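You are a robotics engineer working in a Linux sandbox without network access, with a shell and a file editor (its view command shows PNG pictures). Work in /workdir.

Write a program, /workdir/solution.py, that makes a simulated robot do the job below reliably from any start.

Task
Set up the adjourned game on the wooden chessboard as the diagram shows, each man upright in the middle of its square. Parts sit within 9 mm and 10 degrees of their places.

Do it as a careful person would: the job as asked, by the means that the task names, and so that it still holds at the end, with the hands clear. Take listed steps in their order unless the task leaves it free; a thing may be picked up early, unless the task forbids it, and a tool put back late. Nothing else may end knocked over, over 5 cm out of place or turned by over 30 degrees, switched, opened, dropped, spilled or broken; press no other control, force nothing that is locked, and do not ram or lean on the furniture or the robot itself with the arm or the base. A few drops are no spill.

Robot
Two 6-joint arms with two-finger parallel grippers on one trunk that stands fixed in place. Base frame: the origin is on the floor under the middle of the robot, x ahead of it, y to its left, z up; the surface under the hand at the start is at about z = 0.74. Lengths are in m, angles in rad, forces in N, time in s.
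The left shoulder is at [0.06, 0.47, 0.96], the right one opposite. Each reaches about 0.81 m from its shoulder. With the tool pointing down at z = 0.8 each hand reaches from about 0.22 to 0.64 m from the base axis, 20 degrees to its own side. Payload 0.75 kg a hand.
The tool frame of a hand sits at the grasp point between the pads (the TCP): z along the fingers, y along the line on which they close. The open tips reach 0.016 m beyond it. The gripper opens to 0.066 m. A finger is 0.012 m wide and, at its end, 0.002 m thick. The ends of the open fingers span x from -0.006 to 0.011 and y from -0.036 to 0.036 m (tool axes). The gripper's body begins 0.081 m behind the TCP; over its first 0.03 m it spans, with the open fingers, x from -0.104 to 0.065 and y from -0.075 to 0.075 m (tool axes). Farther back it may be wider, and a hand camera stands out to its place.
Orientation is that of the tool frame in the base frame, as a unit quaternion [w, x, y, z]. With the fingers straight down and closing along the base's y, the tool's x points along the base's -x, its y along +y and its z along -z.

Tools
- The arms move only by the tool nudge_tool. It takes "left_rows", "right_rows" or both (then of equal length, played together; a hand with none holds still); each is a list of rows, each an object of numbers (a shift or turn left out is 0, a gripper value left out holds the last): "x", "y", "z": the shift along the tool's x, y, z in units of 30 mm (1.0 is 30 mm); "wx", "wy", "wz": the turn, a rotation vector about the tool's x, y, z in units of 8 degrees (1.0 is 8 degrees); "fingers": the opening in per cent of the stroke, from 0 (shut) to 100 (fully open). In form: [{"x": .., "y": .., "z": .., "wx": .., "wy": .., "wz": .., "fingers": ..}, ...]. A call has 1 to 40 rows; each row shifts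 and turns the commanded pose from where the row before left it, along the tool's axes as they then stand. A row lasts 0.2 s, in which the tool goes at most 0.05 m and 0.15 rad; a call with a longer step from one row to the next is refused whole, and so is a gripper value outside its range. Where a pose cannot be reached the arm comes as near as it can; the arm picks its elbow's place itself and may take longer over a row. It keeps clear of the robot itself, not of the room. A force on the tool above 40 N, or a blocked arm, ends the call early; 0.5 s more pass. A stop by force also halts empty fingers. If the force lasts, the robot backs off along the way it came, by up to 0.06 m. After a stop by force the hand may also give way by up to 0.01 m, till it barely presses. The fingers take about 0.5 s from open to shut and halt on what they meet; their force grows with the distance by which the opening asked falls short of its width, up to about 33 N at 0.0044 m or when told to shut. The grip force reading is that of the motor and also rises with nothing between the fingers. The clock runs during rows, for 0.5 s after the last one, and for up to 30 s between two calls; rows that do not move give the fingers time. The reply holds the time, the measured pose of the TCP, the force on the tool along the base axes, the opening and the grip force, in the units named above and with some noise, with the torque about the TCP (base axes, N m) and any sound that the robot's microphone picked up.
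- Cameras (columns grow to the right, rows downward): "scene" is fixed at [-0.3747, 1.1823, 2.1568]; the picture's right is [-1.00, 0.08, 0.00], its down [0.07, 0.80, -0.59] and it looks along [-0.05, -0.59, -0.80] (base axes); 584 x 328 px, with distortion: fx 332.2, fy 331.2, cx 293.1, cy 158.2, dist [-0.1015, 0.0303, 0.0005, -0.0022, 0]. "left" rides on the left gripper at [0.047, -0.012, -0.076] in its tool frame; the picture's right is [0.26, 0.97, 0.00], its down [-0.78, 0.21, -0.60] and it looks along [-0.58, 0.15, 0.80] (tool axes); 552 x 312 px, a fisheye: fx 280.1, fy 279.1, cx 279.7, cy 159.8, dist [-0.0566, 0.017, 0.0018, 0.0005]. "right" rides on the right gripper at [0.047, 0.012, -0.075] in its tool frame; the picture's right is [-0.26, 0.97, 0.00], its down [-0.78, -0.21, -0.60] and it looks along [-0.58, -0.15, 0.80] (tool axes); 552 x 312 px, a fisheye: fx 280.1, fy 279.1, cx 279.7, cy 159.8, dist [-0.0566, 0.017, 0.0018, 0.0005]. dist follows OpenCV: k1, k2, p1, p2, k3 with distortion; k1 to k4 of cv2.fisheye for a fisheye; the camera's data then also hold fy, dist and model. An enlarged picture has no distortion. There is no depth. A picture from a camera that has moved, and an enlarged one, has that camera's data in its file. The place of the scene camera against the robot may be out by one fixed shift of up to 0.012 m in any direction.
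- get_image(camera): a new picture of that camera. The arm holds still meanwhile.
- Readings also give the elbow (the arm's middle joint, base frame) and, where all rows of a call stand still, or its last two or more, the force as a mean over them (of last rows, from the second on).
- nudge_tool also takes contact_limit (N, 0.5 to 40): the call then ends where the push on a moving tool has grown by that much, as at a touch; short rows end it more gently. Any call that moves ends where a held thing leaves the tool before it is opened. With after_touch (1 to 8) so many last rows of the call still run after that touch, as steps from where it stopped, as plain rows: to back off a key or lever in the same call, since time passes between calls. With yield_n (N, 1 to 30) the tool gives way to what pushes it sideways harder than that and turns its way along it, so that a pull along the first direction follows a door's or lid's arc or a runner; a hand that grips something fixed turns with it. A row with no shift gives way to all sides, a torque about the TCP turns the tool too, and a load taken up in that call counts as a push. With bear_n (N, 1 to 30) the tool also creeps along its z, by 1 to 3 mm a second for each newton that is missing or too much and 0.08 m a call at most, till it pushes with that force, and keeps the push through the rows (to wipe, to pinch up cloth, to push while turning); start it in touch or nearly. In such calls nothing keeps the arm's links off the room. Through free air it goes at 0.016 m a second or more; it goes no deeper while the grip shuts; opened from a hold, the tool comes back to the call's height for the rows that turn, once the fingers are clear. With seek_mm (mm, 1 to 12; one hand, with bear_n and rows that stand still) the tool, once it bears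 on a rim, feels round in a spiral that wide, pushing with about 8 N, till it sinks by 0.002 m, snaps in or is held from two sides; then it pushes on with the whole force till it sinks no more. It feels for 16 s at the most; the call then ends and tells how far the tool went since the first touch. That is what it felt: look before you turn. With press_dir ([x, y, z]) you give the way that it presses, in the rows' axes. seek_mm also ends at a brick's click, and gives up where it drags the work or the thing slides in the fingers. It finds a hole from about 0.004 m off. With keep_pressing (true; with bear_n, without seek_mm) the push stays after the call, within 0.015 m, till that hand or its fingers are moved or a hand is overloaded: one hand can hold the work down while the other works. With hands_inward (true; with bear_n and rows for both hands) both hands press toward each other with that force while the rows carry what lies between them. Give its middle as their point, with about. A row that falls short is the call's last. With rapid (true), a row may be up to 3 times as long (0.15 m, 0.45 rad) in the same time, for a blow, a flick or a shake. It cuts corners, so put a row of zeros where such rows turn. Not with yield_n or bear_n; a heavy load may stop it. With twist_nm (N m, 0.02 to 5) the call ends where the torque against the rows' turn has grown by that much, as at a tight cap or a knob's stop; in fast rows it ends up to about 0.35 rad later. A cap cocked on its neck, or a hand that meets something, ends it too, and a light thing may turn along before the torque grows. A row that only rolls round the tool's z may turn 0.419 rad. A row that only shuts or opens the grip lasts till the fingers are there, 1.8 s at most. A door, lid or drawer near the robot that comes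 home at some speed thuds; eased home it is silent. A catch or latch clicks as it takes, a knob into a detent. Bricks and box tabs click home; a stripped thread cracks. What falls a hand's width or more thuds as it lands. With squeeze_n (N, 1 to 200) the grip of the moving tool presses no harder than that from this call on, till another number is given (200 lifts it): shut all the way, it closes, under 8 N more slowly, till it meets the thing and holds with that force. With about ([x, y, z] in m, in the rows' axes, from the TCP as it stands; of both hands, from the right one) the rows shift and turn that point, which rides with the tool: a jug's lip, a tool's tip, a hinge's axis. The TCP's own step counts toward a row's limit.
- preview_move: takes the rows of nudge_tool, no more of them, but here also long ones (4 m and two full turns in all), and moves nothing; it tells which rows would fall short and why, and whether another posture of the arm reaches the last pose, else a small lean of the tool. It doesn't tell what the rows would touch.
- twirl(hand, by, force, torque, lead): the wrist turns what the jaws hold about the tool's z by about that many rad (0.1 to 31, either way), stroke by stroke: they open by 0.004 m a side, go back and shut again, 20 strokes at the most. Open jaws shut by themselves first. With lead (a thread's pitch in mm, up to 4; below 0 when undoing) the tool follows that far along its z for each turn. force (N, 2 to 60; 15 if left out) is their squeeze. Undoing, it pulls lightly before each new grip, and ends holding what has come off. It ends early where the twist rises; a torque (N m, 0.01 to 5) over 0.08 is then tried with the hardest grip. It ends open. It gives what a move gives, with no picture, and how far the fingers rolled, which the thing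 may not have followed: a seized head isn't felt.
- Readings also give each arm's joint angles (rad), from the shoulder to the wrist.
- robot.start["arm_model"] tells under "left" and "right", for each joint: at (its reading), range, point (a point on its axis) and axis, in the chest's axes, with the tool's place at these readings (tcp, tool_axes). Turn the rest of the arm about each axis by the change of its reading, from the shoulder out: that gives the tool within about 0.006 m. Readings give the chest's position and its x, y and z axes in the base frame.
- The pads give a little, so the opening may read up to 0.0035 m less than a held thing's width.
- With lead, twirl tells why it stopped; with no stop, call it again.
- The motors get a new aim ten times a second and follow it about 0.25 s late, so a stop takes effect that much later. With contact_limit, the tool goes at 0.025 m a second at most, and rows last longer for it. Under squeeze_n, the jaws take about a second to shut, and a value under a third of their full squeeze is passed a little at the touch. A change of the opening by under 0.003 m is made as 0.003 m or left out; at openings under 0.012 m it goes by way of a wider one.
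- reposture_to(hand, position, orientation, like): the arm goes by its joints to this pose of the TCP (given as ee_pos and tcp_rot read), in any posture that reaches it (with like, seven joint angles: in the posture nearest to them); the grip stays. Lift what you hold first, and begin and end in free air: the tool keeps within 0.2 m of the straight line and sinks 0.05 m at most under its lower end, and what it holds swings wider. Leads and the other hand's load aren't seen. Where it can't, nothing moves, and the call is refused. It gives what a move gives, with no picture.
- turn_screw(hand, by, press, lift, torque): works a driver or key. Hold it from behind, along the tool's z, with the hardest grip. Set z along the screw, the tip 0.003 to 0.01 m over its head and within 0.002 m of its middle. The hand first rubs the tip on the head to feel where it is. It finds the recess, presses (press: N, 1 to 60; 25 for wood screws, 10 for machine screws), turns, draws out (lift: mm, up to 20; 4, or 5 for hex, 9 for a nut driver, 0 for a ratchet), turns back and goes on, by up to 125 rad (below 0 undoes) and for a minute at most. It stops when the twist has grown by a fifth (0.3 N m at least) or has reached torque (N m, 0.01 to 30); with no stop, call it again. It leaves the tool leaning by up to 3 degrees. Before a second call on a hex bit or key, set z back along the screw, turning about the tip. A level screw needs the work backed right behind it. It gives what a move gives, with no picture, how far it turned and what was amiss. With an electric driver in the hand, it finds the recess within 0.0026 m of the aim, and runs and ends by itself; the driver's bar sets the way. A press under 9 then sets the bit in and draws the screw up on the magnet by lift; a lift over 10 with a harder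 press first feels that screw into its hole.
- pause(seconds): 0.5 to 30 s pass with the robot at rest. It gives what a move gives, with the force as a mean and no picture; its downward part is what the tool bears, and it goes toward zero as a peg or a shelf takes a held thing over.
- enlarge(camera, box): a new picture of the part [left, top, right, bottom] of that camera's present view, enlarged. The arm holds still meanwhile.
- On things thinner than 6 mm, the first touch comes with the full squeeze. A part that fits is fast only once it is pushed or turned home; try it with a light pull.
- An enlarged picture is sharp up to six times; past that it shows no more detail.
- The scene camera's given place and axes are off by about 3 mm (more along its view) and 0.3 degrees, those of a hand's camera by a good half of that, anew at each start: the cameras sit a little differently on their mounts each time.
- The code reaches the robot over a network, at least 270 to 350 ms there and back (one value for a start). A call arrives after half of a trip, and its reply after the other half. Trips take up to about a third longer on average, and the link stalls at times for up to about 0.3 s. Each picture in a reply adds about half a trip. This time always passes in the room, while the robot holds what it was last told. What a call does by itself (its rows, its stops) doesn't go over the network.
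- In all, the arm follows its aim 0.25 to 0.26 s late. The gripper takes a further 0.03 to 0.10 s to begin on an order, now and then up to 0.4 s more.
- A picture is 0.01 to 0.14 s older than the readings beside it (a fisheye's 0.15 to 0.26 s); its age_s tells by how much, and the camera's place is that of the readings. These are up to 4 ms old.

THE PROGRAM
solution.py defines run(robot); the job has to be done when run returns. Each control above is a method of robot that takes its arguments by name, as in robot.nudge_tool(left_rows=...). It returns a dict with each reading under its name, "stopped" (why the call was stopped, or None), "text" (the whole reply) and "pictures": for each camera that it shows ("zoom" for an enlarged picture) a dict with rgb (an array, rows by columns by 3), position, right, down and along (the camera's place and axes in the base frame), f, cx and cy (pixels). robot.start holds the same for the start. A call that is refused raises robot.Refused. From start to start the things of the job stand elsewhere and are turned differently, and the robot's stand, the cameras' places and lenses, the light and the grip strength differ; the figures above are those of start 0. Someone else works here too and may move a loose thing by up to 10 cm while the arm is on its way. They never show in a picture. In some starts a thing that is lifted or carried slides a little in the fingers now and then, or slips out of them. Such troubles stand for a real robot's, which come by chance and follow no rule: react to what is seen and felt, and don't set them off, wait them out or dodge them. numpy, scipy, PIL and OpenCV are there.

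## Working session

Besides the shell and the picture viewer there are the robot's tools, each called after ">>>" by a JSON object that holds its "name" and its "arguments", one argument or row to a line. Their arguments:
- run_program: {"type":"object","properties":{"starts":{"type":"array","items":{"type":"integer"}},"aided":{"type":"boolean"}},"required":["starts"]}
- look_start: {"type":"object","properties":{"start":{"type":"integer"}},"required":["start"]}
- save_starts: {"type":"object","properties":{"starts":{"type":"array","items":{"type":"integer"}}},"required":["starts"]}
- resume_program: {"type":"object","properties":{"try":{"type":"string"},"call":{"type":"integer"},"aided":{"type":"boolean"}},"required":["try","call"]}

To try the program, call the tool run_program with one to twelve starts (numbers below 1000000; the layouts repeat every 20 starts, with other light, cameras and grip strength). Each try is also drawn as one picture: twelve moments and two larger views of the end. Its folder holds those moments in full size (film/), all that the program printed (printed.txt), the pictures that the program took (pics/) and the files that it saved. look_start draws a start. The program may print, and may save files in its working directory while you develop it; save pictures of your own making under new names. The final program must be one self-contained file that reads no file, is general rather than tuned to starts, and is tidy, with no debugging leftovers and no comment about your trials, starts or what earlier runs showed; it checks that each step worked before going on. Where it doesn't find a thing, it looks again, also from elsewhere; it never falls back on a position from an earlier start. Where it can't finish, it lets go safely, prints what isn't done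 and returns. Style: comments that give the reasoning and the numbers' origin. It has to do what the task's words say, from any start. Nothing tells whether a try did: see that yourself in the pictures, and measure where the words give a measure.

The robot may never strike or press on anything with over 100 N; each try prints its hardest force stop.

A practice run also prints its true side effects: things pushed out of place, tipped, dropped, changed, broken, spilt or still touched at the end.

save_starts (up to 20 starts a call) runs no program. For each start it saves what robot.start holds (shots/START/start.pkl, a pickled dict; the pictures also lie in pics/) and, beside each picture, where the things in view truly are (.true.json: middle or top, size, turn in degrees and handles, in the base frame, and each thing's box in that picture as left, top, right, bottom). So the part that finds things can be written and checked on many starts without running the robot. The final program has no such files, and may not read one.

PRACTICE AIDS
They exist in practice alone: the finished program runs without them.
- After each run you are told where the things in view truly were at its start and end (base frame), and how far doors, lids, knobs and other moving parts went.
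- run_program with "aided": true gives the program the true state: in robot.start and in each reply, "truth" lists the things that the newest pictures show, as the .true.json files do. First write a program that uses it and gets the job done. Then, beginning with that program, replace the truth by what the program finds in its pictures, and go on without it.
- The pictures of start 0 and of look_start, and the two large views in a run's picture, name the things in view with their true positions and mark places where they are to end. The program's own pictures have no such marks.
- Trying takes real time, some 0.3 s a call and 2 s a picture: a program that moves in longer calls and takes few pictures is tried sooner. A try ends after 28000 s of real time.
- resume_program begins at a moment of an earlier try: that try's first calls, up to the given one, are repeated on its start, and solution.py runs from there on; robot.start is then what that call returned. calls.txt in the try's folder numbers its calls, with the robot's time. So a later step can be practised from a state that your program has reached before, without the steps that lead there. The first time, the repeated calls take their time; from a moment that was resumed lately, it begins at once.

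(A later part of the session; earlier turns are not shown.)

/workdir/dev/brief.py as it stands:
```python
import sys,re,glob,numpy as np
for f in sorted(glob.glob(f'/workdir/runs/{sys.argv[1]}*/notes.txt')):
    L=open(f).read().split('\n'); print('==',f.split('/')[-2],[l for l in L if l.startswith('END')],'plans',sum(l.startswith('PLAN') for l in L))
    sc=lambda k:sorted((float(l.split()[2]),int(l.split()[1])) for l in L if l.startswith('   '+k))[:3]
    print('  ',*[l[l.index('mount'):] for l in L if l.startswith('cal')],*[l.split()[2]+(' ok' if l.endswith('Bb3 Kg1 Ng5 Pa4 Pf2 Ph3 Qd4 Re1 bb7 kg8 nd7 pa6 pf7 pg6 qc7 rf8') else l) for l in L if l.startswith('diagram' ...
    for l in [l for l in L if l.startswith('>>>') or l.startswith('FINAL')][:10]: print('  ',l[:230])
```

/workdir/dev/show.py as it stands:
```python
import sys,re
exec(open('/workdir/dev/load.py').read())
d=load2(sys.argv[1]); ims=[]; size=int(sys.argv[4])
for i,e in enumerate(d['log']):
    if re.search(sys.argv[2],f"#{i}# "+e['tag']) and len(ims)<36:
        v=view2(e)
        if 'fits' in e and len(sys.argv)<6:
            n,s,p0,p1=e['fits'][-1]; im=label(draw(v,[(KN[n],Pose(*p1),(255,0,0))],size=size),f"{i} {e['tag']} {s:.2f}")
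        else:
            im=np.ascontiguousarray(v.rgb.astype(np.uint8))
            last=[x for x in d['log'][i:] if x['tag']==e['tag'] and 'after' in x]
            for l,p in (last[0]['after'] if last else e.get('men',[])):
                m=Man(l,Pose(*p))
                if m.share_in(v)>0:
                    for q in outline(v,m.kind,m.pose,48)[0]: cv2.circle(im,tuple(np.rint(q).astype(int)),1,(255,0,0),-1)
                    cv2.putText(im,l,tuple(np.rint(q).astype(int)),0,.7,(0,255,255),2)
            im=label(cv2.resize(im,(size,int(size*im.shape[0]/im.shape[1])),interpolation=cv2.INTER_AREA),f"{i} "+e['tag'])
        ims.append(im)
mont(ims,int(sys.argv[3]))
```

>>> {"name": "run_program", "arguments": {
  "starts": [10,6,8,9],
  "aided": true
}}

```text
start 10: the program ran to its end; ended at 1526 s after 677 calls; force stops 0; side effects: none; picture: runs/014_start10/film.png
truly, at the start (base frame, m): wooden chessboard middle [0.535, -0.056, 0.746], turned -88.0 degrees; white wooden king middle [0.455, 0.184, 0.778], turned -102.0 degrees; white wooden queen middle [0.498, 0.246, 0.774], turned 120.0 degrees; white wooden rook middle [0.443, 0.234, 0.765], turned -69.0 degrees; white wooden bishop middle [0.56, 0.247, 0.77], turned -137.0 degrees; white wooden knight middle [0.563, 0.197, 0.767], turned 44.0 degrees; white wooden pawn middle [0.51, 0.189, 0.762], turned 122.0 degrees; white wooden pawn middle [0.619, 0.201, 0.762], turned -134.0 degrees; white wooden pawn middle [0.61, 0.252, 0.762], turned -151.0 degrees; black wooden king middle [0.462, -0.398, 0.778], turned -170.0 degrees; black wooden queen middle [0.571, -0.386, 0.774], turned 21.0 degrees; black wooden rook middle [0.623, -0.327, 0.765], turned -121.0 degrees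; black wooden bishop middle [0.513, -0.339, 0.77], turned -127.0 degrees; black wooden knight middle [0.563, -0.337, 0.767], turned 94.0 degrees; black wooden pawn middle [0.514, -0.397, 0.762], turned -84.0 degrees; black wooden pawn middle [0.624, -0.381, 0.762], turned -146.0 degrees
truly, at the end (base frame, m): wooden chessboard middle [0.535, -0.056, 0.746], turned -88.0 degrees; white wooden king middle [0.405, -0.156, 0.786], turned -132.0 degrees; white wooden queen middle [0.518, -0.04, 0.782], turned 150.0 degrees; white wooden rook middle [0.403, -0.081, 0.773], turned -52.0 degrees; white wooden bishop middle [0.477, 0.035, 0.778], turned -152.0 degrees; white wooden knight middle [0.559, -0.15, 0.775], turned 1.0 degrees; white wooden pawn middle [0.513, 0.076, 0.77], turned 92.0 degrees; white wooden pawn middle [0.479, -0.191, 0.77], turned 165.0 degrees; white wooden pawn middle [0.443, -0.115, 0.77], turned 150.0 degrees; black wooden king middle [0.672, -0.145, 0.786], turned -163.0 degrees; black wooden queen middle [0.626, 0.002, 0.782], turned 22.0 degrees; black wooden rook middle [0.669, -0.109, 0.773], turned -61.0 degrees; black wooden bishop middle [0.627, 0.041, 0.778], turned -92.0 degrees; black wooden knight middle [0.629, -0.035, 0.775], turned 46.0 degrees; black wooden pawn middle [0.595, -0.149, 0.77], turned -98.0 degrees; black wooden pawn middle [0.631, -0.11, 0.77], turned -175.0 degrees
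the right arm was stopped: stopped in row 5 (right hand): the held thing left the tool; the commanded pose is now the measured one; looking again
the right hand stays short of [ 0.428 -0.329  0.763]; looking again
the right hand stays short of [ 0.425 -0.326  0.761]; looking again
the right hand stays short of [ 0.42  -0.329  0.762]; looking again
the right hand stays short of [ 0.424 -0.331  0.764]; looking again

start 6: the program ran to its end; ended at 895 s after 425 calls; force stops 0; side effects: none; picture: runs/014_start6/film.png
truly, at the start (base frame, m): wooden chessboard middle [0.374, -0.058, 0.746], turned -86.0 degrees; white wooden king middle [0.299, 0.207, 0.778], turned -104.0 degrees; white wooden queen middle [0.345, 0.267, 0.774], turned 118.0 degrees; white wooden rook middle [0.289, 0.257, 0.765], turned -71.0 degrees; white wooden bishop middle [0.407, 0.266, 0.77], turned -140.0 degrees; white wooden knight middle [0.408, 0.215, 0.767], turned 41.0 degrees; white wooden pawn middle [0.354, 0.209, 0.762], turned 120.0 degrees; white wooden pawn middle [0.464, 0.218, 0.762], turned -136.0 degrees; white wooden pawn middle [0.457, 0.268, 0.762], turned -153.0 degrees; black wooden king middle [0.315, -0.388, 0.778], turned -175.0 degrees; black wooden queen middle [0.424, -0.387, 0.774], turned 16.0 degrees; black wooden rook middle [0.481, -0.333, 0.765], turned -126.0 degrees; black wooden bishop middle [0.371, -0.335, 0.77], turned -132.0 degrees; black wooden knight middle [0.421, -0.337, 0.767], turned 89.0 degrees; black wooden pawn middle [0.367, -0.392, 0.762], turned -89.0 degrees; black wooden pawn middle [0.478, -0.387, 0.762], turned -151.0 degrees
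truly, at the end (base frame, m): wooden chessboard middle [0.374, -0.058, 0.746], turned -86.0 degrees; white wooden king middle [0.248, -0.165, 0.786], turned -179.0 degrees; white wooden queen middle [0.351, -0.04, 0.782], turned 103.0 degrees; white wooden rook middle [0.241, -0.088, 0.773], turned -161.0 degrees; white wooden bishop middle [0.31, 0.033, 0.778], turned -168.0 degrees; white wooden knight middle [0.398, -0.152, 0.775], turned 14.0 degrees; white wooden pawn middle [0.326, -0.194, 0.77], turned 60.0 degrees; white wooden pawn middle [0.284, -0.124, 0.77], turned 164.0 degrees; white wooden pawn middle [0.345, 0.073, 0.77], turned 162.0 degrees; black wooden king middle [0.512, -0.144, 0.786], turned -131.0 degrees; black wooden queen middle [0.463, 0.002, 0.782], turned 90.0 degrees; black wooden rook middle [0.509, -0.105, 0.773], turned -95.0 degrees; black wooden bishop middle [0.462, 0.045, 0.778], turned -12.0 degrees; black wooden knight middle [0.469, -0.032, 0.775], turned 74.0 degrees; black wooden pawn middle [0.422, 0.079, 0.77], turned -120.0 degrees; black wooden pawn middle [0.473, -0.109, 0.77], turned -151.0 degrees

start 8: the program ran to its end; ended at 879 s after 438 calls; force stops 0; side effects: none; picture: runs/014_start8/film.png
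truly, at the start (base frame, m): wooden chessboard middle [0.423, -0.111, 0.746], turned -91.0 degrees; white wooden king middle [0.335, 0.118, 0.778], turned -107.0 degrees; white wooden queen middle [0.383, 0.176, 0.774], turned 115.0 degrees; white wooden rook middle [0.327, 0.169, 0.765], turned -74.0 degrees; white wooden bishop middle [0.445, 0.172, 0.77], turned -143.0 degrees; white wooden knight middle [0.443, 0.121, 0.767], turned 38.0 degrees; white wooden pawn middle [0.389, 0.118, 0.762], turned 117.0 degrees; white wooden pawn middle [0.5, 0.121, 0.762], turned -139.0 degrees; white wooden pawn middle [0.495, 0.172, 0.762], turned -156.0 degrees; black wooden king middle [0.368, -0.404, 0.778], turned 175.0 degrees; black wooden queen middle [0.476, -0.42, 0.774], turned 6.0 degrees; black wooden rook middle [0.541, -0.376, 0.765], turned -135.0 degrees; black wooden bishop middle [0.432, -0.36, 0.77], turned -142.0 degrees; black wooden knight middle [0.481, -0.37, 0.767], turned 79.0 degrees; black wooden pawn middle [0.419, -0.416, 0.762], turned -98.0 degrees; black wooden pawn middle [0.529, -0.428, 0.762], turned -160.0 degrees
truly, at the end (base frame, m): wooden chessboard middle [0.423, -0.111, 0.746], turned -91.0 degrees; white wooden king middle [0.29, -0.206, 0.786], turned -167.0 degrees; white wooden queen middle [0.404, -0.094, 0.782], turned 56.0 degrees; white wooden rook middle [0.289, -0.128, 0.773], turned -165.0 degrees; white wooden bishop middle [0.369, -0.015, 0.778], turned -159.0 degrees; white wooden knight middle [0.441, -0.207, 0.775], turned 0.0 degrees; white wooden pawn middle [0.365, -0.245, 0.77], turned 133.0 degrees; white wooden pawn middle [0.327, -0.167, 0.77], turned -171.0 degrees; white wooden pawn middle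 [0.408, 0.022, 0.77], turned -171.0 degrees; black wooden king middle [0.555, -0.21, 0.786], turned -139.0 degrees; black wooden queen middle [0.519, -0.058, 0.782], turned 21.0 degrees; black wooden rook middle [0.554, -0.172, 0.773], turned -120.0 degrees; black wooden bishop middle [0.52, -0.019, 0.778], turned -66.0 degrees; black wooden knight middle [0.52, -0.095, 0.775], turned 90.0 degrees; black wooden pawn middle [0.479, -0.208, 0.77], turned -69.0 degrees; black wooden pawn middle [0.517, -0.171, 0.77], turned -160.0 degrees

start 9: the program ran to its end; ended at 830 s after 401 calls; force stops 0; side effects: none; picture: runs/014_start9/film.png
truly, at the start (base frame, m): wooden chessboard middle [0.358, -0.009, 0.746], turned -92.0 degrees; white wooden king middle [0.288, 0.277, 0.778], turned -124.0 degrees; white wooden queen middle [0.351, 0.318, 0.774], turned 98.0 degrees; white wooden rook middle [0.296, 0.328, 0.765], turned -90.0 degrees; white wooden bishop middle [0.41, 0.297, 0.77], turned -159.0 degrees; white wooden knight middle [0.393, 0.249, 0.767], turned 22.0 degrees; white wooden pawn middle [0.341, 0.261, 0.762], turned 100.0 degrees; white wooden pawn middle [0.447, 0.232, 0.762], turned -155.0 degrees; white wooden pawn middle [0.458, 0.282, 0.762], turned -173.0 degrees; black wooden king middle [0.289, -0.315, 0.778], turned -171.0 degrees; black wooden queen middle [0.397, -0.306, 0.774], turned 20.0 degrees; black wooden rook middle [0.451, -0.248, 0.765], turned -122.0 degrees; black wooden bishop middle [0.341, -0.258, 0.77], turned -128.0 degrees; black wooden knight middle [0.391, -0.257, 0.767], turned 93.0 degrees; black wooden pawn middle [0.341, -0.315, 0.762], turned -85.0 degrees; black wooden pawn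 middle [0.451, -0.302, 0.762], turned -147.0 degrees
truly, at the end (base frame, m): wooden chessboard middle [0.358, -0.009, 0.746], turned -92.0 degrees; white wooden king middle [0.222, -0.099, 0.786], turned 146.0 degrees; white wooden queen middle [0.339, 0.011, 0.782], turned 68.0 degrees; white wooden rook middle [0.224, -0.025, 0.773], turned -119.0 degrees; white wooden bishop middle [0.304, 0.089, 0.778], turned 170.0 degrees; white wooden knight middle [0.374, -0.108, 0.775], turned -45.0 degrees; white wooden pawn middle [0.261, -0.063, 0.77], turned 70.0 degrees; white wooden pawn middle [0.297, -0.141, 0.77], turned 116.0 degrees; white wooden pawn middle [0.344, 0.124, 0.77], turned 157.0 degrees; black wooden king middle [0.487, -0.108, 0.786], turned -141.0 degrees; black wooden queen middle [0.454, 0.045, 0.782], turned 5.0 degrees; black wooden rook middle [0.488, -0.072, 0.773], turned -107.0 degrees; black wooden bishop middle [0.454, 0.084, 0.778], turned -115.0 degrees; black wooden knight middle [0.454, 0.006, 0.775], turned 75.0 degrees; black wooden pawn middle [0.419, 0.122, 0.77], turned -25.0 degrees; black wooden pawn middle [0.412, -0.108, 0.77], turned -132.0 degrees
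```

```bash
cd /workdir && python3 dev/brief.py 014; grep -n -B8 -A60 STOPPED runs/014_start10/notes.txt | cut -c1-200
```

```text
== 014_start10 ['END 1525.5 real 1729 cpu 336 194 pics 483 calls'] plans 29
   mount [ 0.3 0.7 -1.6 ] 9 mount [ 1.8 0.0 -2.1 ] 9 4 ok locate [(0.38, 93), (0.41, 92), (0.44, 94)] inhand [(0.38, 91), (0.41, 175), (0.43, 96)] survey ['0.63', '0.60', '0.60', '0.50', '0.55', '0.53', '0.55', '0.53', '0.52', '0.55', '0.49', '0.53']
   >>> 400.1 the right arm was stopped: stopped in row 5 (right hand): the held thing left the tool; the commanded pose is now the measured one; looking again
   >>> 474.9 the right hand stays short of [ 0.428 -0.329  0.763]; looking again
   >>> 545.7 the right hand stays short of [ 0.425 -0.326  0.761]; looking again
   >>> 620.6 the right hand stays short of [ 0.42  -0.329  0.762]; looking again
   >>> 700.9 the right hand stays short of [ 0.424 -0.331  0.764]; looking again
   FINAL Pa4:1.4 pa6:2.3 Bb3:2.8 bb7:1.3 qc7:3.1 Qd4:3.3 nd7:0.8 Re1:1.1 Pf2:1.4 pf7:1.3 rf8:0.7 Kg1:0.3 Ng5:1.6 pg6:0.6 kg8:1.7 Ph3:3.1
== 014_start6 ['END 894.7 real 1106 cpu 135 137 pics 288 calls'] plans 18
   mount [ -0.8 1.5 -1.0 ] 8 mount [ 0.9 -1.1 0.4 ] 9 4 ok locate [(0.5, 37), (0.5, 107), (0.51, 62)] inhand [(0.46, 49), (0.48, 113), (0.52, 114)] survey ['0.68', '0.60', '0.48', '0.59', '0.46', '0.50']
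   FINAL Pa4:0.6 pa6:1.3 Bb3:0.7 bb7:1.9 qc7:3.8 Qd4:2.2 nd7:1.7 Re1:1.8 Pf2:2.2 pf7:0.9 rf8:1.4 Kg1:2.4 Ng5:1.5 pg6:0.9 kg8:1.8 Ph3:1.5
== 014_start8 ['END 878.6 real 1113 cpu 140 143 pics 295 calls'] plans 19
   mount [ 0.5 -0.9 0.1 ] 9 mount [ -1.0 1.8 -0.5 ] 9 4 ok locate [(0.49, 88), (0.49, 113), (0.52, 48)] inhand [(0.48, 89), (0.53, 99), (0.53, 110)] survey ['0.64', '0.59', '0.49', '0.53', '0.55', '0.52']
   FINAL Pa4:2.3 pa6:2.7 Bb3:1.7 bb7:1.0 qc7:2.3 Qd4:2.3 nd7:1.9 Re1:1.3 Pf2:0.3 pf7:1.8 rf8:2.4 Kg1:1.8 Ng5:0.0 pg6:0.6 kg8:1.6 Ph3:1.2
== 014_start9 ['END 830.2 real 1052 cpu 141 138 pics 263 calls'] plans 18
   mount [ -3.9 -2.6 4.7 ] 9 mount [ -2.0 0.4 1.0 ] 9 4 ok locate [(0.48, 33), (0.51, 41), (0.52, 96)] inhand [(0.52, 95), (0.52, 120), (0.53, 69)] survey ['0.65', '0.53', '0.49', '0.50', '0.43', '0.52']
   FINAL Pa4:1.1 pa6:0.9 Bb3:1.0 bb7:1.9 qc7:0.7 Qd4:0.4 nd7:1.7 Re1:0.8 Pf2:0.2 pf7:0.7 rf8:2.8 Kg1:1.0 Ng5:3.3 pg6:2.3 kg8:1.1 Ph3:1.3
44-   shut 17.3 of 18.4 head at [ 3.2 -1.8 12.4 ]
45-   inhand 59 0.61 op 17.3 head [ 2.7 -0.5 13.8 ] turn [ -0.8 1.8 0.0 ] tilt 2 | true-est [ -2.9 -1.9 1.4 ] tilt 0 z 0.831
46-   inhand 60 0.63 op 17.3 head [ 2.4 -0.3 14.0 ] turn [ 0.4 1.1 -0.0 ] tilt 2 | true-est [ -3.2 -1.7 0.3 ] tilt 1 z 0.764
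47-   locate 61 0.50 [ 0.6 1.3 ] | true-est [ -1.5 -2.0 0.5 ] tilt 0 z 0.753
48-PLAN 383.8 black king right  effort 3.1 [ 457.7 -401.3 744.3 ] to [ 3.5 -2.5 ] tilt 0 lean 35 35 twist -40 17 cpu 1
49-   locate 62 0.59 [ 0.7 -0.3 ] | true-est [ -1.6 -0.1 0.1 ] tilt 0 z 0.745
50-   locate 63 0.58 [ 0.2 -0.3 ] | true-est [ -1.7 0.2 0.1 ] tilt 0 z 0.745
51-   shut 14.3 of 16.0 head at [ 3.4 0.2 12.5 ]
52:STOPPED 400.1 stopped in row 5 (right hand): the held thing left the tool; the commanded pose is now the measured one
53->>> 400.1 the right arm was stopped: stopped in row 5 (right hand): the held thing left the tool; the commanded pose is now the measured one; looking again
54-survey 417.2 pic 67 [ 458.5 -401.0 752.3 ] cpu 13 p:0.69 p:0.60 missing k n 15
55-survey 417.2 pic 67 [ 458.5 -401.0 752.3 ] cpu 25 k_:0.50 missing  n 16
56-PLAN 417.2 black king right lying effort 8.4 [ 449.2 -384.6 758.3 ] to [ 3.5 -2.5 ] tilt 0 lean 52 -45 twist -90 -147 cpu 16
57-   locate 68 0.56 [ -0.2 1.0 ] | true-est [ -0.2 -1.4 0.2 ] tilt 97 z 0.735
58->>> 474.9 the right hand stays short of [ 0.428 -0.329  0.763]; looking again
59-survey 494.9 pic 72 [ 433.4 -334.5 752.3 ] cpu 12 p:0.66 p:0.59 k_:0.55 missing  n 16
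60-PLAN 494.9 black king right lying effort 8.2 [ 447.1 -383.4 758.7 ] to [ 3.5 -2.5 ] tilt 2 lean -35 60 twist 90 33 cpu 17
61-   locate 73 0.53 [ -0.4 -0.0 ] | true-est [ 0.2 -0.5 -0.4 ] tilt 97 z 0.735
62->>> 545.7 the right hand stays short of [ 0.425 -0.326  0.761]; looking again
63-survey 568.1 pic 77 [ 430.8 -333.7 752.3 ] cpu 13 p:0.65 p:0.58 k_:0.53 missing  n 16
64-PLAN 568.1 black king right lying effort 10.7 [ 444.2 -385.3 758.2 ] to [ 3.5 -2.5 ] tilt 1 lean -35 60 twist 91 33 cpu 18
65-   locate 78 0.53 [ -0.3 -0.2 ] | true-est [ 0.2 0.1 -0.3 ] tilt 97 z 0.733
66->>> 620.6 the right hand stays short of [ 0.42  -0.329  0.762]; looking again
67-survey 644.0 pic 82 [ 425.8 -335.4 752.3 ] cpu 12 p:0.65 p:0.59 k_:0.55 missing  n 16
68-PLAN 644.0 black king right lying effort 11.2 [ 447.4 -386.4 758.5 ] to [ 3.5 -2.5 ] tilt 0 lean 52 -45 twist -88 -147 cpu 18
69-   locate 83 0.60 [ -0.4 1.0 ] | true-est [ -0.2 -1.2 -0.3 ] tilt 97 z 0.733
70->>> 700.9 the right hand stays short of [ 0.424 -0.331  0.764]; looking again
71-survey 721.0 pic 87 [ 428.8 -336.3 752.3 ] cpu 11 p:0.66 p:0.56 k_:0.53 missing  n 16
72-PLAN 721.0 black king right lying effort 11.3 [ 446.0 -386.5 758.3 ] to [ -2.7 -3.8 ] tilt 96 lean -0 -1 twist 94 68 cpu 16
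73-   locate 88 0.56 [ -0.5 -0.1 ] | true-est [ -0.1 0.2 -0.6 ] tilt 97 z 0.733
74-   locate 89 0.45 [ -0.8 -0.1 ] | true-est [ -0.3 -0.6 -0.6 ] tilt 97 z 0.733
75-   shut 14.4 of 16.0 head at [ 1.6 1.5 11.9 ]
76-   inhand 90 0.44 op 14.4 head [ 2.4 1.0 10.5 ] turn [ 0.2 -1.7 -0.0 ] tilt 95 | true-est [ -0.2 -0.1 -0.7 ] tilt 97 z 0.815
77-   inhand 91 0.38 op 14.4 head [ 2.4 0.6 9.8 ] turn [ -0.3 -4.2 0.0 ] tilt 93 | true-est [ -0.7 0.1 -0.1 ] tilt 99 z 0.747
78-   locate 92 0.41 [ 2.4 1.2 ] | true-est [ 0.3 0.9 0.2 ] tilt 97 z 0.741
79-PLAN 787.7 black king right lying effort 6.6 [ 435.2 -206.7 765.8 ] to [ 3.5 -2.5 ] tilt 0 lean -40 56 twist 69 33 cpu 20
80-   locate 93 0.38 [ 0.3 0.1 ] | true-est [ -1.0 0.4 0.2 ] tilt 97 z 0.741
81-   locate 94 0.44 [ -0.5 0.3 ] | true-est [ -0.0 0.4 0.2 ] tilt 97 z 0.741
82-   shut 14.3 of 16.0 head at [ 3.2 0.5 11.1 ]
83-   inhand 95 0.48 op 14.3 head [ 4.8 1.1 8.3 ] turn [ 1.1 -2.7 -0.0 ] tilt 2 | true-est [ 1.1 0.9 -0.6 ] tilt 1 z 0.827
84-   inhand 96 0.43 op 14.3 head [ 4.2 0.7 9.7 ] turn [ -1.0 2.0 -0.1 ] tilt 2 | true-est [ 0.8 0.1 0.5 ] tilt 4 z 0.764
85-   locate 97 0.45 [ 0.5 2.4 ] | true-est [ 0.2 -1.1 0.1 ] tilt 0 z 0.753
86-PLAN 844.5 black pawn right  effort 2.3 [ 619.5 -385.7 744.3 ] to [ 2.5 -1.5 ] tilt 0 lean 30 30 twist 37 -17 cpu 1
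87-   locate 98 0.62 [ -7.3 -0.9 ] | true-est [ -1.2 -1.3 -0.1 ] tilt 0 z 0.745
88-   locate 99 0.56 [ 0.3 0.1 ] | true-est [ -1.5 -1.4 -0.1 ] tilt 0 z 0.745
89-   shut 11.2 of 12.2 head at [ 4.1 0.4 12.9 ]
90-   inhand 100 0.57 op 11.3 head [ 3.3 -0.2 14.6 ] turn [ 0.7 3.1 0.0 ] tilt 3 | true-est [ -3.4 -1.4 1.1 ] tilt 1 z 0.828
91-   inhand 101 0.61 op 11.3 head [ 2.9 -0.3 14.6 ] turn [ -0.3 1.2 -0.0 ] tilt 1 | true-est [ -3.4 -1.1 1.3 ] tilt 3 z 0.763
92-   locate 102 0.57 [ -1.4 -0.0 ] | true-est [ 0.5 -0.3 -0.1 ] tilt 0 z 0.753
93-PLAN 878.3 black pawn right  effort 5.0 [ 450.9 -355.3 744.3 ] to [ -3.0 0.0 ] tilt 0 lean -0 -0 twist -1 -4 cpu 6
94-   locate 103 0.78 [ -0.5 -0.3 ] | true-est [ 50.5 -48.4 -0.1 ] tilt 0 z 0.745
95-   locate 104 0.76 [ -0.0 0.0 ] | true-est [ 50.5 -48.4 -0.1 ] tilt 0 z 0.745
96-   shut 11.3 of 12.2 head at [ 4.2 -0.0 11.0 ]
97-   inhand 105 0.75 op 11.3 head [ 4.1 0.2 10.6 ] turn [ -0.6 -0.1 0.0 ] tilt 0 | true-est [ 212.1 -52.6 -77.5 ] tilt 0 z 0.753
98-   inhand 106 0.76 op 11.3 head [ 4.3 0.0 10.9 ] turn [ -0.2 -0.3 -0.0 ] tilt 0 | true-est [ 210.2 -50.3 -10.6 ] tilt 0 z 0.753
99-   locate 107 0.80 [ 2.0 0.3 ] | true-est [ 207.5 -51.9 -0.1 ] tilt 0 z 0.753
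100-PLAN 910.0 black pawn left  effort 1.9 [ 420.6 -63.0 752.3 ] to [ 1.5 3.5 ] tilt 0 lean 20 20 twist -4 -8 cpu 1
101-   locate 108 0.72 [ 0.1 -0.5 ] | true-est [ 207.4 -51.4 -0.1 ] tilt 0 z 0.753
102-   locate 109 0.60 [ 0.3 -0.0 ] | true-est [ 207.1 -51.4 -0.1 ] tilt 0 z 0.753
103-   shut 11.3 of 12.2 head at [ 5.0 -1.4 16.0 ]
104-   inhand 110 0.54 op 11.3 head [ 4.0 -0.4 13.0 ] turn [ -2.5 0.1 0.0 ] tilt 2 | true-est [ 39.1 -192.6 -79.4 ] tilt 0 z 0.753
105-   inhand 111 0.72 op 11.3 head [ 3.8 -0.2 12.9 ] turn [ 0.5 0.7 0.0 ] tilt 1 | true-est [ 43.2 -185.6 -15.2 ] tilt 0 z 0.753
106-   locate 112 0.73 [ 1.4 -1.9 ] | true-est [ 40.8 -187.3 -0.1 ] tilt 0 z 0.753
107-PLAN 949.4 white queen left  effort 3.0 [ 498.2 242.2 744.3 ] to [ -0.5 0.5 ] tilt 0 lean 35 35 twist -48 3 cpu 1
108-   locate 113 0.63 [ 0.3 -0.9 ] | true-est [ -0.6 0.8 0.0 ] tilt 0 z 0.745
109-   locate 114 0.57 [ -0.2 0.3 ] | true-est [ -0.4 0.5 0.0 ] tilt 0 z 0.745
110-   shut 14.6 of 16.4 head at [ 4.5 -1.2 11.5 ]
111-   inhand 115 0.47 op 14.6 head [ 5.4 -0.1 8.8 ] turn [ 0.6 -0.3 -0.0 ] tilt 0 | true-est [ 0.9 -0.8 -1.0 ] tilt 1 z 0.833
112-   inhand 116 0.63 op 14.6 head [ 5.5 -0.0 8.0 ] turn [ -0.3 -0.2 -0.0 ] tilt 0 | true-est [ 1.0 -1.7 -1.4 ] tilt 0 z 0.762
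```

```bash
cd /workdir && cat dev/calls.py; python3 dev/calls.py runs/014_start10 395 480 | cut -c1-220; python3 dev/show.py 014_start10 '#(64|65|66|67|68|73|88|89|90)#' 3 520 full
```

```text
import pickle,sys,numpy as np,re
np.set_printoptions(precision=1,suppress=True,linewidth=250,floatmode='fixed',sign=' ')
d=pickle.load(open(sys.argv[1]+'/log.pkl','rb')); C=d['calls']
f=lambda a:' '.join('%5.1f'%x for x in np.asarray(a)*1e3)
for i,c in list(enumerate(C))[int(sys.argv[2]):int(sys.argv[3]) if len(sys.argv)>3 else None]:
    ex=[l for l in c['text'].split('\n') if not re.match('(t:|left_|right_|chest|truth)',l)]
    if 'goal' in c: print(i,c['t'],c['side'][0],c['tag'][:16],'step',f(c['last']),'| err',f(c['q']-c['goal']),'| mm',f(c['miss']),c['op'],c['force'],str(ex)[:200] if ex else '')
    else: print(i,c['t'],c['side'][0],c['tag'][:16],str(c['k'])[:80],c['op'],c['grip'],str(ex)[:200] if ex else '')
395 1243.6 r pick white pawn {'right_rows': [{'fingers': 42.72727272727272}]} 0.0281 0.0 ["right joints allow a turn about the tool's z of: [3.316, -2.793]"]
396 1247.3 r pick white pawn step   0.5  15.6  -5.4   0.3 -11.6   0.4 | err  -0.6   2.3  -4.7  -5.4   3.6   0.2 | mm   1.3  -0.6   0.0 0.0281 [0.1, 0.8, -0.9] ["right joints allow a turn about the tool's z of: [3.316, -2
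397 1249.9 r pick white pawn {'right_rows': [{'fingers': 0.0}], 'squeeze_n': 15} 0.0112 13.2 ["right joints allow a turn about the tool's z of: [3.316, -2.793]"]
398 1253.4 r set white pawn step -60.5 -36.6  65.7  -7.1 -41.2  36.5 | err  -6.7  -4.8   3.1  -4.4  -6.1  -1.2 | mm   2.8  -3.0   1.7 0.0112 [2.8, 0.8, -0.1] ["right joints allow a turn about the tool's z of: [2.967, -2.
399 1256.6 r set white pawn step   0.8  23.5   8.1   3.0 -31.3  -1.4 | err   3.0   3.5  -0.2  -1.9  -1.4   3.5 | mm  -0.8   0.9  -1.7 0.0112 [2.1, 1.0, -0.9] ["right joints allow a turn about the tool's z of: [3.142, -2.
400 1258.8 r set white pawn step   4.9  12.6   2.0 -19.2 -12.9  16.5 | err  -2.2  -2.6   6.1  -1.1   6.6  -0.4 | mm  -2.0  -2.9  -0.6 0.0112 [-0.9, -1.2, 0.0] ["right joints allow a turn about the tool's z of: [2.967, -2
401 1260.2 r set white pawn step   2.2   2.6  -6.1   1.1  -6.6   0.4 | err   3.9   0.9  -3.0  -6.7   1.0  10.2 | mm   0.1   1.3   0.3 0.0112 [-2.2, 0.1, 0.1] ["right joints allow a turn about the tool's z of: [2.967, -2.
402 1262.0 r set white pawn step  -1.9   5.5   2.4   3.2  -7.4  -4.9 | err   2.8  -4.3   6.5   2.8  -0.5   0.7 | mm  -2.4   0.6   0.4 0.0112 [-3.1, -2.2, -0.4] ["right joints allow a turn about the tool's z of: [2.967, -
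403 1263.3 r set white pawn {'right_rows': [{'fingers': 42.72727272727272}]} 0.0282 0.0 ["right joints allow a turn about the tool's z of: [2.967, -2.967]"]
404 1265.3 r set white pawn step   0.4 -33.3   1.8   0.4  30.1  -0.3 | err   2.3  -2.6   0.8   0.0  -1.1   3.1 | mm  -0.4   1.1   1.0 0.0282 [1.4, 0.5, 0.4] ["right joints allow a turn about the tool's z of: [2.967, -2.9
405 1272.1 r pick white pawn step -99.8 -50.6  -4.6   1.6  50.1 -15.3 | err  -9.9  -5.0   5.2   6.3  -5.2  -9.0 | mm  -0.6  -1.3  -0.2 0.0282 [1.0, -0.2, -0.5] ["right joints allow a turn about the tool's z of: [3.142, -
406 1276.2 l pick white pawn step  -0.0   4.9   5.2  -0.1 -10.1   0.3 | err   1.3  -7.3   1.4   0.1   9.9   4.3 | mm  -1.7  -0.1   3.5 0.0283 [-5.9, 1.7, -0.3] ["left joints allow a turn about the tool's z of: [3.142, -2
407 1277.3 l pick white pawn {'left_rows': [{'fingers': 42.68769524774388}]} 0.0283 0.1 ["left joints allow a turn about the tool's z of: [3.142, -2.793]"]
408 1281.1 l pick white pawn step  -0.4  17.6  -6.9  -0.2 -12.1  -0.5 | err   3.5   6.8 -22.0  -1.4  16.4   4.4 | mm   1.3  -2.5   2.4 0.0283 [0.1, 0.3, -0.7] ["left joints allow a turn about the tool's z of: [3.142, -2.
409 1282.7 l pick white pawn step  -3.5  -6.8  22.0   1.4 -16.4  -4.4 | err   1.9  -0.5 -13.9   1.4   8.5   2.2 | mm   1.9  -2.3   4.4 0.0283 [6.3, -2.4, -1.2] ["left joints allow a turn about the tool's z of: [3.142, -2
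410 1284.3 l pick white pawn step  -1.9   0.5  13.9  -1.4  -8.5  -2.2 | err   1.6  -0.5  -6.5  -3.6   1.9   2.2 | mm   1.5  -0.9   2.3 0.0283 [6.1, -3.4, -1.4] ["left joints allow a turn about the tool's z of: [3.142, -2
411 1285.8 l pick white pawn step  -1.6   0.5   6.5   3.6  -1.9  -2.2 | err   0.8   0.1  -4.8   0.5  11.3  -1.5 | mm  -1.0  -0.2   1.1 0.0283 [-5.4, 1.8, 0.0] ["left joints allow a turn about the tool's z of: [3.142, -2.
412 1288.3 l pick white pawn {'left_rows': [{'fingers': 0.0}], 'squeeze_n': 15} 0.0112 13.6 ["left joints allow a turn about the tool's z of: [3.142, -2.793]"]
413 1293.1 l set white pawn step  51.0  23.3 -42.0   4.9   0.8 -26.6 | err   3.9   2.0   4.5 -13.7   3.7   2.6 | mm  -1.0   2.0  -2.9 0.0112 [1.1, -1.5, -1.7] ["left joints allow a turn about the tool's z of: [2.967, -2.
414 1296.1 l set white pawn step  -1.2  16.2  20.8   5.5 -42.7  -2.7 | err  -2.0   1.5   0.2  -9.2  -6.0  -0.6 | mm   2.9   1.0  -0.8 0.0112 [1.3, -1.9, -1.4] ["left joints allow a turn about the tool's z of: [2.967, -3.
415 1298.2 l set white pawn step   4.3  20.7 -19.2   5.2  17.0   5.5 | err  -3.1  -0.4   1.8  -3.7  -4.1   3.4 | mm   2.3   1.2  -0.2 0.0112 [4.7, -5.4, -1.1] ["left joints allow a turn about the tool's z of: [2.967, -3.
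416 1299.7 l set white pawn step   3.1   0.4  -1.8   3.7   4.1  -3.4 | err  -3.4  -0.1   1.9  -1.7   2.9  -0.5 | mm   1.1   2.3  -0.7 0.0112 [0.7, -1.2, -1.1] ["left joints allow a turn about the tool's z of: [2.967, -3.
417 1301.3 l set white pawn step   3.4   0.1  -1.9   1.7  -2.9   0.5 | err  -2.1  -0.7   4.4  -3.6  -7.4   1.5 | mm   1.7   0.9  -0.8 0.0112 [3.7, -6.2, -0.7] ["left joints allow a turn about the tool's z of: [2.967, -3.
418 1302.8 l set white pawn step   2.1   0.7  -4.4   3.6   7.4  -1.5 | err  -2.1  -0.9   5.2  -3.4  -5.5  -2.1 | mm   1.4   1.4  -0.9 0.0112 [-0.1, -1.4, -2.1] ["left joints allow a turn about the tool's z of: [2.967, -3
419 1304.5 l set white pawn step   1.0   5.0  -1.0   1.8  -3.4   0.8 | err  -2.0  -0.8  -3.8  -1.8   2.9   0.2 | mm   1.6   0.4   1.6 0.0112 [2.4, -3.6, 0.1] ["left joints allow a turn about the tool's z of: [2.967, -3.1
420 1305.8 l set white pawn {'left_rows': [{'fingers': 42.68769524774388}]} 0.0282 0.2 ["left joints allow a turn about the tool's z of: [2.967, -3.142]"]
421 1307.9 l set white pawn step  -0.7 -29.7   6.0  -0.2  22.3  -0.0 | err  -0.3  -8.1  10.2   0.8  -5.4   0.1 | mm  -0.4   0.6   1.6 0.0282 [2.5, -3.4, 0.2] ["left joints allow a turn about the tool's z of: [2.967, -3.1
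422 1313.7 l pick white pawn step -118.7 -35.9  -3.5  -2.1  17.9   3.7 | err  -3.2  11.4  30.2  16.3 -26.2  -6.8 | mm  -1.7  -2.7 -12.0 0.0282 [4.3, 0.3, 0.7] ["left joints allow a turn about the tool's z of: [2.967, -2.
423 1318.0 r pick white pawn step  27.8  87.5 -118.4   2.2 -19.7  -4.5 | err  -0.4   7.2 -13.7   0.8   4.8  -2.0 | mm   1.4   1.6   0.1 0.0282 [2.3, 3.0, 0.3] ["right joints allow a turn about the tool's z of: [3.316, -2
424 1319.1 r pick white pawn {'right_rows': [{'fingers': 42.68769524774388}]} 0.0282 0.1 ["right joints allow a turn about the tool's z of: [3.316, -2.793]"]
425 1322.8 r pick white pawn step   0.7  15.6  -4.5  -0.1 -11.8   0.5 | err  -1.2  10.1 -15.8  -2.0   8.8   0.1 | mm   1.6   0.4  -1.3 0.0282 [-0.5, -0.4, -0.6] ["right joints allow a turn about the tool's z of: [3.316, 
426 1324.3 r pick white pawn step   1.2 -10.1  15.8   2.0  -8.8  -0.1 | err   1.8   2.3   1.3   1.2  -4.9   2.2 | mm  -0.9   0.9  -1.6 0.0282 [-0.6, 0.4, -0.6] ["right joints allow a turn about the tool's z of: [3.316, -
427 1325.8 r pick white pawn step  -1.8  -2.3  -1.3  -1.2   4.9  -2.2 | err   1.9   1.2  -6.0  -3.7  -1.5   2.2 | mm   0.9   1.8   1.2 0.0282 [3.6, 4.3, -0.9] ["right joints allow a turn about the tool's z of: [3.316, -2
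428 1327.3 r pick white pawn step  -1.9  -1.2   6.0   3.7   1.5  -2.2 | err   1.5   1.1  -1.6  -2.0  -1.3  -0.0 | mm  -0.1   0.8  -0.1 0.0282 [4.5, 5.3, -1.1] ["right joints allow a turn about the tool's z of: [3.316, -2
429 1330.0 r pick white pawn {'right_rows': [{'fingers': 0.0}], 'squeeze_n': 15} 0.0112 13.3 ["right joints allow a turn about the tool's z of: [3.316, -2.793]"]
430 1333.3 r set white pawn step -35.8 -46.1  82.7  -3.6 -44.0  20.7 | err  -2.5  -2.1   2.3  -0.3  -0.5   0.4 | mm   0.6  -1.3   0.4 0.0112 [1.7, 0.1, -1.5] ["right joints allow a turn about the tool's z of: [3.142, -2.
431 1336.4 r set white pawn step   0.6  20.5  11.2   1.0 -35.2  -1.0 | err   2.6  -2.0   9.9   1.7   0.3  -1.9 | mm  -3.6  -1.1  -1.8 0.0112 [-2.6, -2.0, -0.1] ["right joints allow a turn about the tool's z of: [3.142, -
432 1338.7 r set white pawn step   1.2   8.7  -0.4  -9.6 -16.9   8.1 | err   0.1   2.5  -2.4  -0.7   8.9  -0.6 | mm  -1.0  -1.0  -0.9 0.0112 [-2.2, -2.3, 0.5] ["right joints allow a turn about the tool's z of: [3.142, -2
433 1340.4 r set white pawn step   0.0   4.5   2.2   0.4 -11.2   0.3 | err   0.4  -0.3  -4.4   1.1   1.3  -0.1 | mm   0.8   1.2   1.4 0.0112 [0.1, 0.1, -0.3] ["right joints allow a turn about the tool's z of: [3.142, -2.
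434 1341.7 r set white pawn {'right_rows': [{'fingers': 42.68769524774388}]} 0.0282 0.0 ["right joints allow a turn about the tool's z of: [3.142, -2.793]"]
435 1343.8 r set white pawn step  -0.1 -33.4   4.0  -0.1  28.1   0.1 | err  -0.7  -1.5   0.8   2.2  -2.1   0.6 | mm   0.2   0.2   0.6 0.0282 [0.8, 1.7, 0.6] ["right joints allow a turn about the tool's z of: [3.142, -2.7
436 1350.6 r pick white king step -112.1 -36.5 -13.4  -0.7  45.1  -3.9 | err  -1.6  -7.7   3.5   4.9  -0.1  -2.0 | mm  -1.2   0.7   1.0 0.0282 [-1.8, 0.5, -0.8] ["right joints allow a turn about the tool's z of: [3.142, 
437 1354.1 l pick white king step  35.7  71.5 -65.7  -3.7 -44.5  20.7 | err  -3.5  -5.4  18.4  -5.3  -2.7  -7.4 | mm  -2.8   5.3  -2.8 0.0282 [-3.1, 2.5, -0.7] ["left joints allow a turn about the tool's z of: [3.142, -2
438 1355.7 l pick white king {'left_rows': [{'fingers': 48.43294359366311}]} 0.0322 0.0 ["left joints allow a turn about the tool's z of: [3.142, -2.793]"]
439 1359.3 l pick white king step   0.1  17.7  -3.9   0.2 -15.0   0.8 | err  -0.1  -2.5   5.6  -3.4  -2.9   3.7 | mm  -0.6   1.1  -0.2 0.0322 [-1.7, 1.3, -0.6] ["left joints allow a turn about the tool's z of: [3.142, -2
440 1361.9 l pick white king {'left_rows': [{'fingers': 0.0}], 'squeeze_n': 15} 0.0143 15.7 ["left joints allow a turn about the tool's z of: [3.142, -2.793]"]
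441 1365.6 l set white king step  39.1  84.9 -155.9   7.6  52.0 -42.9 | err   4.3   8.1 -20.0 -10.8  15.0   1.1 | mm   0.3  -0.9   1.3 0.0143 [-4.6, 6.2, -1.3] ["left joints allow a turn about the tool's z of: [2.967, -2
442 1368.7 l set white king step   0.5  13.1  20.3  -0.7 -36.6   1.3 | err  -2.0   9.3 -21.9  -8.0  14.1   1.8 | mm   3.3   0.1   1.1 0.0143 [-1.1, 2.0, -0.6] ["left joints allow a turn about the tool's z of: [2.967, -2.
443 1371.0 l set white king step   1.9   0.5  14.0   2.6 -13.7   0.4 | err  -2.8  -2.1  -2.2  -4.5   7.6   1.0 | mm   1.6   2.0   1.7 0.0143 [-2.1, 1.0, -0.2] ["left joints allow a turn about the tool's z of: [2.967, -2.
444 1372.5 l set white king step   2.8   2.1   2.2   4.5  -7.6  -1.0 | err  -3.0  -1.4   2.3  -3.5  -2.3  -3.7 | mm   2.0   1.4   0.2 0.0143 [-0.3, 0.8, -0.8] ["left joints allow a turn about the tool's z of: [2.967, -2.
445 1374.0 l set white king step   3.0   1.4  -2.3   3.5   2.3   3.7 | err  -2.8   6.8  -5.2  -1.3   2.4  -0.2 | mm   1.5   1.2  -2.5 0.0143 [0.1, 1.5, -0.9] ["left joints allow a turn about the tool's z of: [2.967, -2.9
446 1375.4 l set white king step   2.8  -6.8   5.2   1.3  -2.4   0.2 | err  -3.0   3.5  -6.0   0.5  -3.0   0.1 | mm   2.5  -0.4  -0.1 0.0143 [3.3, -3.9, -0.3] ["left joints allow a turn about the tool's z of: [2.967, -2.
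447 1376.9 l set white king step   3.0  -3.5   6.0  -0.5   3.0  -0.1 | err  -2.9   0.5  -2.1  -2.0   0.3  -0.6 | mm   2.0   0.9   0.4 0.0143 [-1.1, -0.1, -1.5] ["left joints allow a turn about the tool's z of: [2.967, -2
448 1378.6 l set white king step   1.4   3.7   3.7   1.0  -6.8   0.2 | err  -1.7   0.1  -4.4  -1.6   7.4   0.9 | mm   0.9   1.0   1.1 0.0143 [-2.3, 1.6, -0.3] ["left joints allow a turn about the tool's z of: [2.967, -2.
449 1379.8 l set white king {'left_rows': [{'fingers': 48.43294359366311}]} 0.0323 0.0 ["left joints allow a turn about the tool's z of: [2.967, -2.967]"]
450 1382.0 l set white king step  -0.1 -27.0   0.9  -0.0  24.7  -0.0 | err  -0.0  -5.9  12.3  -1.9  -8.7  -0.1 | mm  -0.2   0.9  -0.3 0.0323 [1.2, -1.9, -0.1] ["left joints allow a turn about the tool's z of: [2.967, -2.
451 1387.8 l pick white king step -120.3 -34.4  -0.8  -0.3  14.2   2.4 | err  -0.1  -2.4  42.8  19.8 -28.6  -7.1 | mm  -4.9  -4.5 -11.9 0.0323 [2.6, -0.7, 0.9] ["left joints allow a turn about the tool's z of: [2.967, -2
452 1392.1 r pick white king step  28.0  87.2 -121.4  -1.4 -16.0  15.8 | err   2.8   7.3 -13.8  -2.4   2.2   2.3 | mm   0.7   2.8   0.2 0.0282 [4.1, 5.8, 1.2] ["right joints allow a turn about the tool's z of: [2.967, -2
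453 1393.2 r pick white king {'right_rows': [{'fingers': 48.43294359366311}]} 0.0322 0.2 ["right joints allow a turn about the tool's z of: [2.967, -2.967]"]
454 1396.8 r pick white king step  -0.4  14.4  -1.9  -0.0 -13.8  -0.2 | err   1.9   2.6  -3.3  -1.4  11.9  -1.5 | mm  -1.8  -1.0  -0.9 0.0322 [-3.7, -4.1, -1.6] ["right joints allow a turn about the tool's z of: [2.967, 
455 1398.3 r pick white king step  -1.9  -2.6   3.3   1.4 -11.9   1.5 | err   1.5   0.9  -2.4  -1.9  -0.3   5.7 | mm  -0.0   0.9   0.2 0.0322 [0.8, 2.4, 0.6] ["right joints allow a turn about the tool's z of: [2.967, -2.
456 1400.9 r pick white king {'right_rows': [{'fingers': 0.0}], 'squeeze_n': 15} 0.0145 14.7 ["right joints allow a turn about the tool's z of: [2.967, -2.967]"]
457 1404.6 r set white king step -32.4 -55.9  91.9   5.4 -46.8 -29.3 | err  -6.8   4.0  -1.4   5.6  -4.3  -6.3 | mm   2.3  -0.9  -1.2 0.0145 [-0.1, -0.6, -0.9] ["right joints allow a turn about the tool's z of: [3.142, -
458 1407.9 r set white king step   0.5  22.2  11.9   1.0 -35.6  -1.8 | err  -1.1   4.4  -3.3  -0.2   3.4  -2.8 | mm   0.3  -0.4  -1.3 0.0145 [1.7, 2.2, -1.3] ["right joints allow a turn about the tool's z of: [3.142, -2.
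459 1410.1 r set white king step  -5.7  14.0   1.5  18.3 -13.7 -15.2 | err  -1.4   1.7   2.1   7.8  -2.9  -5.4 | mm  -0.6   0.0  -1.2 0.0145 [0.6, 1.1, -1.8] ["right joints allow a turn about the tool's z of: [3.142, -2.
460 1411.8 r set white king step   0.7   5.1   0.7  -3.4  -6.4   2.1 | err   0.5  -2.2   1.6  -3.9   3.5   3.2 | mm  -0.6  -0.9   0.4 0.0145 [-1.2, -1.3, -0.4] ["right joints allow a turn about the tool's z of: [3.142, -
461 1413.2 r set white king {'right_rows': [{'fingers': 48.43294359366311}]} 0.0314 0.1 ["right joints allow a turn about the tool's z of: [3.142, -2.793]"]
462 1415.3 r set white king step  -1.3 -32.9  -3.5  -1.5  35.1   1.0 | err   4.1  -2.8  -1.4  -6.1  -2.7   9.8 | mm   0.4   1.5   1.7 0.0314 [3.0, 3.5, 0.1] ["right joints allow a turn about the tool's z of: [3.142, -2.7
463 1420.1 r survey178 step  11.3  18.8 -38.2  -9.0  30.6 114.9 | err   1.6   4.5  -3.6   1.0   4.3  -1.1 | mm  -0.9   0.5  -1.2 0.0314 [-0.2, -0.7, -0.2] ["right joints allow a turn about the tool's z of: [1.571, -4.363
464 1421.4 r survey178 {'right_rows': [{'fingers': 100.0}]} 0.066 0.1 ["right joints allow a turn about the tool's z of: [1.571, -4.363]"]
465 1425.1 r survey178 step -12.2 -25.7  40.4   4.8 -24.7 -108.0 | err   0.2  -1.9   1.4   3.5  -4.3   1.9 | mm  -0.2   1.0   0.5 0.066 [3.2, 3.0, 0.0] ["right joints allow a turn about the tool's z of: [2.618, -3.491]"]
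466 1429.1 r survey178 step -20.0   1.6  -2.0   9.5   0.6 -111.9 | err  -2.1   4.9  -3.2   2.2   1.5   1.3 | mm   0.7  -0.2  -1.2 0.066 [0.4, 1.3, -1.2] ["right joints allow a turn about the tool's z of: [3.665, -2.269]"
467 1433.1 r survey178 step  -9.3  27.1 -47.0   3.8  24.9 -107.7 | err  -1.2  -0.6  -1.4  -4.0   4.3   0.9 | mm   0.2  -1.4   0.6 0.066 [-3.4, -1.7, -1.3] ["right joints allow a turn about the tool's z of: [4.712, -1.396
468 1439.4 r survey182 step   7.3  21.9 -41.5  -7.3  12.0 116.2 | err   0.8  -4.8  -1.0  -0.9   5.8  -4.5 | mm  -0.7  -0.2   3.1 0.066 [-6.7, -4.6, -1.7] ["right joints allow a turn about the tool's z of: [2.269, -3.84]"
469 1442.2 r survey182 step -12.1 -33.0  64.2   6.3 -39.8 -96.4 | err  -0.9   0.7   3.6   1.7  -6.3  -1.7 | mm   0.4   0.1  -1.5 0.066 [2.9, 1.4, -0.2] ["right joints allow a turn about the tool's z of: [2.618, -3.316]"]
470 1446.0 r survey182 step -17.0   1.3  -2.7   9.3   0.8 -115.3 | err  -2.2   5.1  -2.1   0.8   5.1  -3.3 | mm  -0.3  -1.4  -2.3 0.066 [-4.6, -2.9, -2.2] ["right joints allow a turn about the tool's z of: [3.665, -2.269
471 1449.1 r survey182 step -11.0  39.0 -76.5   5.8  37.5 -96.7 | err  -2.2   7.9 -20.3   1.1  10.6  -1.4 | mm   1.6  -0.4   1.6 0.066 [6.1, 3.4, 1.4] ["right joints allow a turn about the tool's z of: [4.014, -1.92]"]
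472 1453.8 r survey186 step -81.1 -107.2  68.8  -6.3 -11.8  68.6 | err   5.3   0.1  -1.9   0.9  -2.3   5.1 | mm   1.1   1.5   0.5 0.066 [1.4, -0.5, 0.0] ["right joints allow a turn about the tool's z of: [3.142, -2.793]"
473 1460.3 l survey186 step  21.3 126.9 -213.1  25.1  19.4 -119.1 | err  -1.1  55.7 -112.9   7.1  54.8  25.1 | mm   3.6  -2.4   1.4 0.0323 [9.0, -5.1, 0.4] ["left joints allow a turn about the tool's z of: [1.396, -4.538
474 1461.6 l survey186 {'left_rows': [{'fingers': 100.0}]} 0.066 0.1 ["left joints allow a turn about the tool's z of: [1.396, -4.538]"]
475 1465.6 l survey186 step  29.9 -34.4  57.5 -31.0 -42.3 109.0 | err  -2.8  -6.7   3.3  -4.6  -2.0  -5.5 | mm   1.7   1.8   2.5 0.066 [1.2, -0.5, 0.4] ["left joints allow a turn about the tool's z of: [2.618, -3.491]"]
476 1469.4 l survey186 step  19.0   1.9  -2.3  -9.6   0.1 119.1 | err  -2.1  -5.0   7.9  -3.5   5.4  -4.0 | mm  -0.3   3.5   0.2 0.066 [-1.2, 3.0, -1.5] ["left joints allow a turn about the tool's z of: [3.665, -2.443]"]
477 1473.5 l survey186 step  24.2  51.1 -90.6 -29.9  37.4 111.8 | err  -1.1  13.8 -52.0  -7.9  28.3 -10.4 | mm   2.7  -1.5   7.9 0.066 [0.0, -2.1, 0.5] ["left joints allow a turn about the tool's z of: [4.712, -1.222]"]
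478 1480.0 l survey190 step -30.2  13.2 -17.6  28.7 -11.3 -117.6 | err  -1.4  10.6 -29.6   5.6  20.0   8.0 | mm   0.6  -0.8   3.0 0.066 [-8.2, 3.8, -0.7] ["left joints allow a turn about the tool's z of: [1.92, -4.014]"]
479 1483.2 l survey190 step  19.4 -48.9  93.2 -16.8 -74.4  74.2 | err   2.2  -5.5  20.2   8.0 -16.5  -5.0 | mm  -2.7  -1.1  -2.6 0.066 [0.6, -1.3, -0.1] ["left joints allow a turn about the tool's z of: [2.443, -3.665]"]
```

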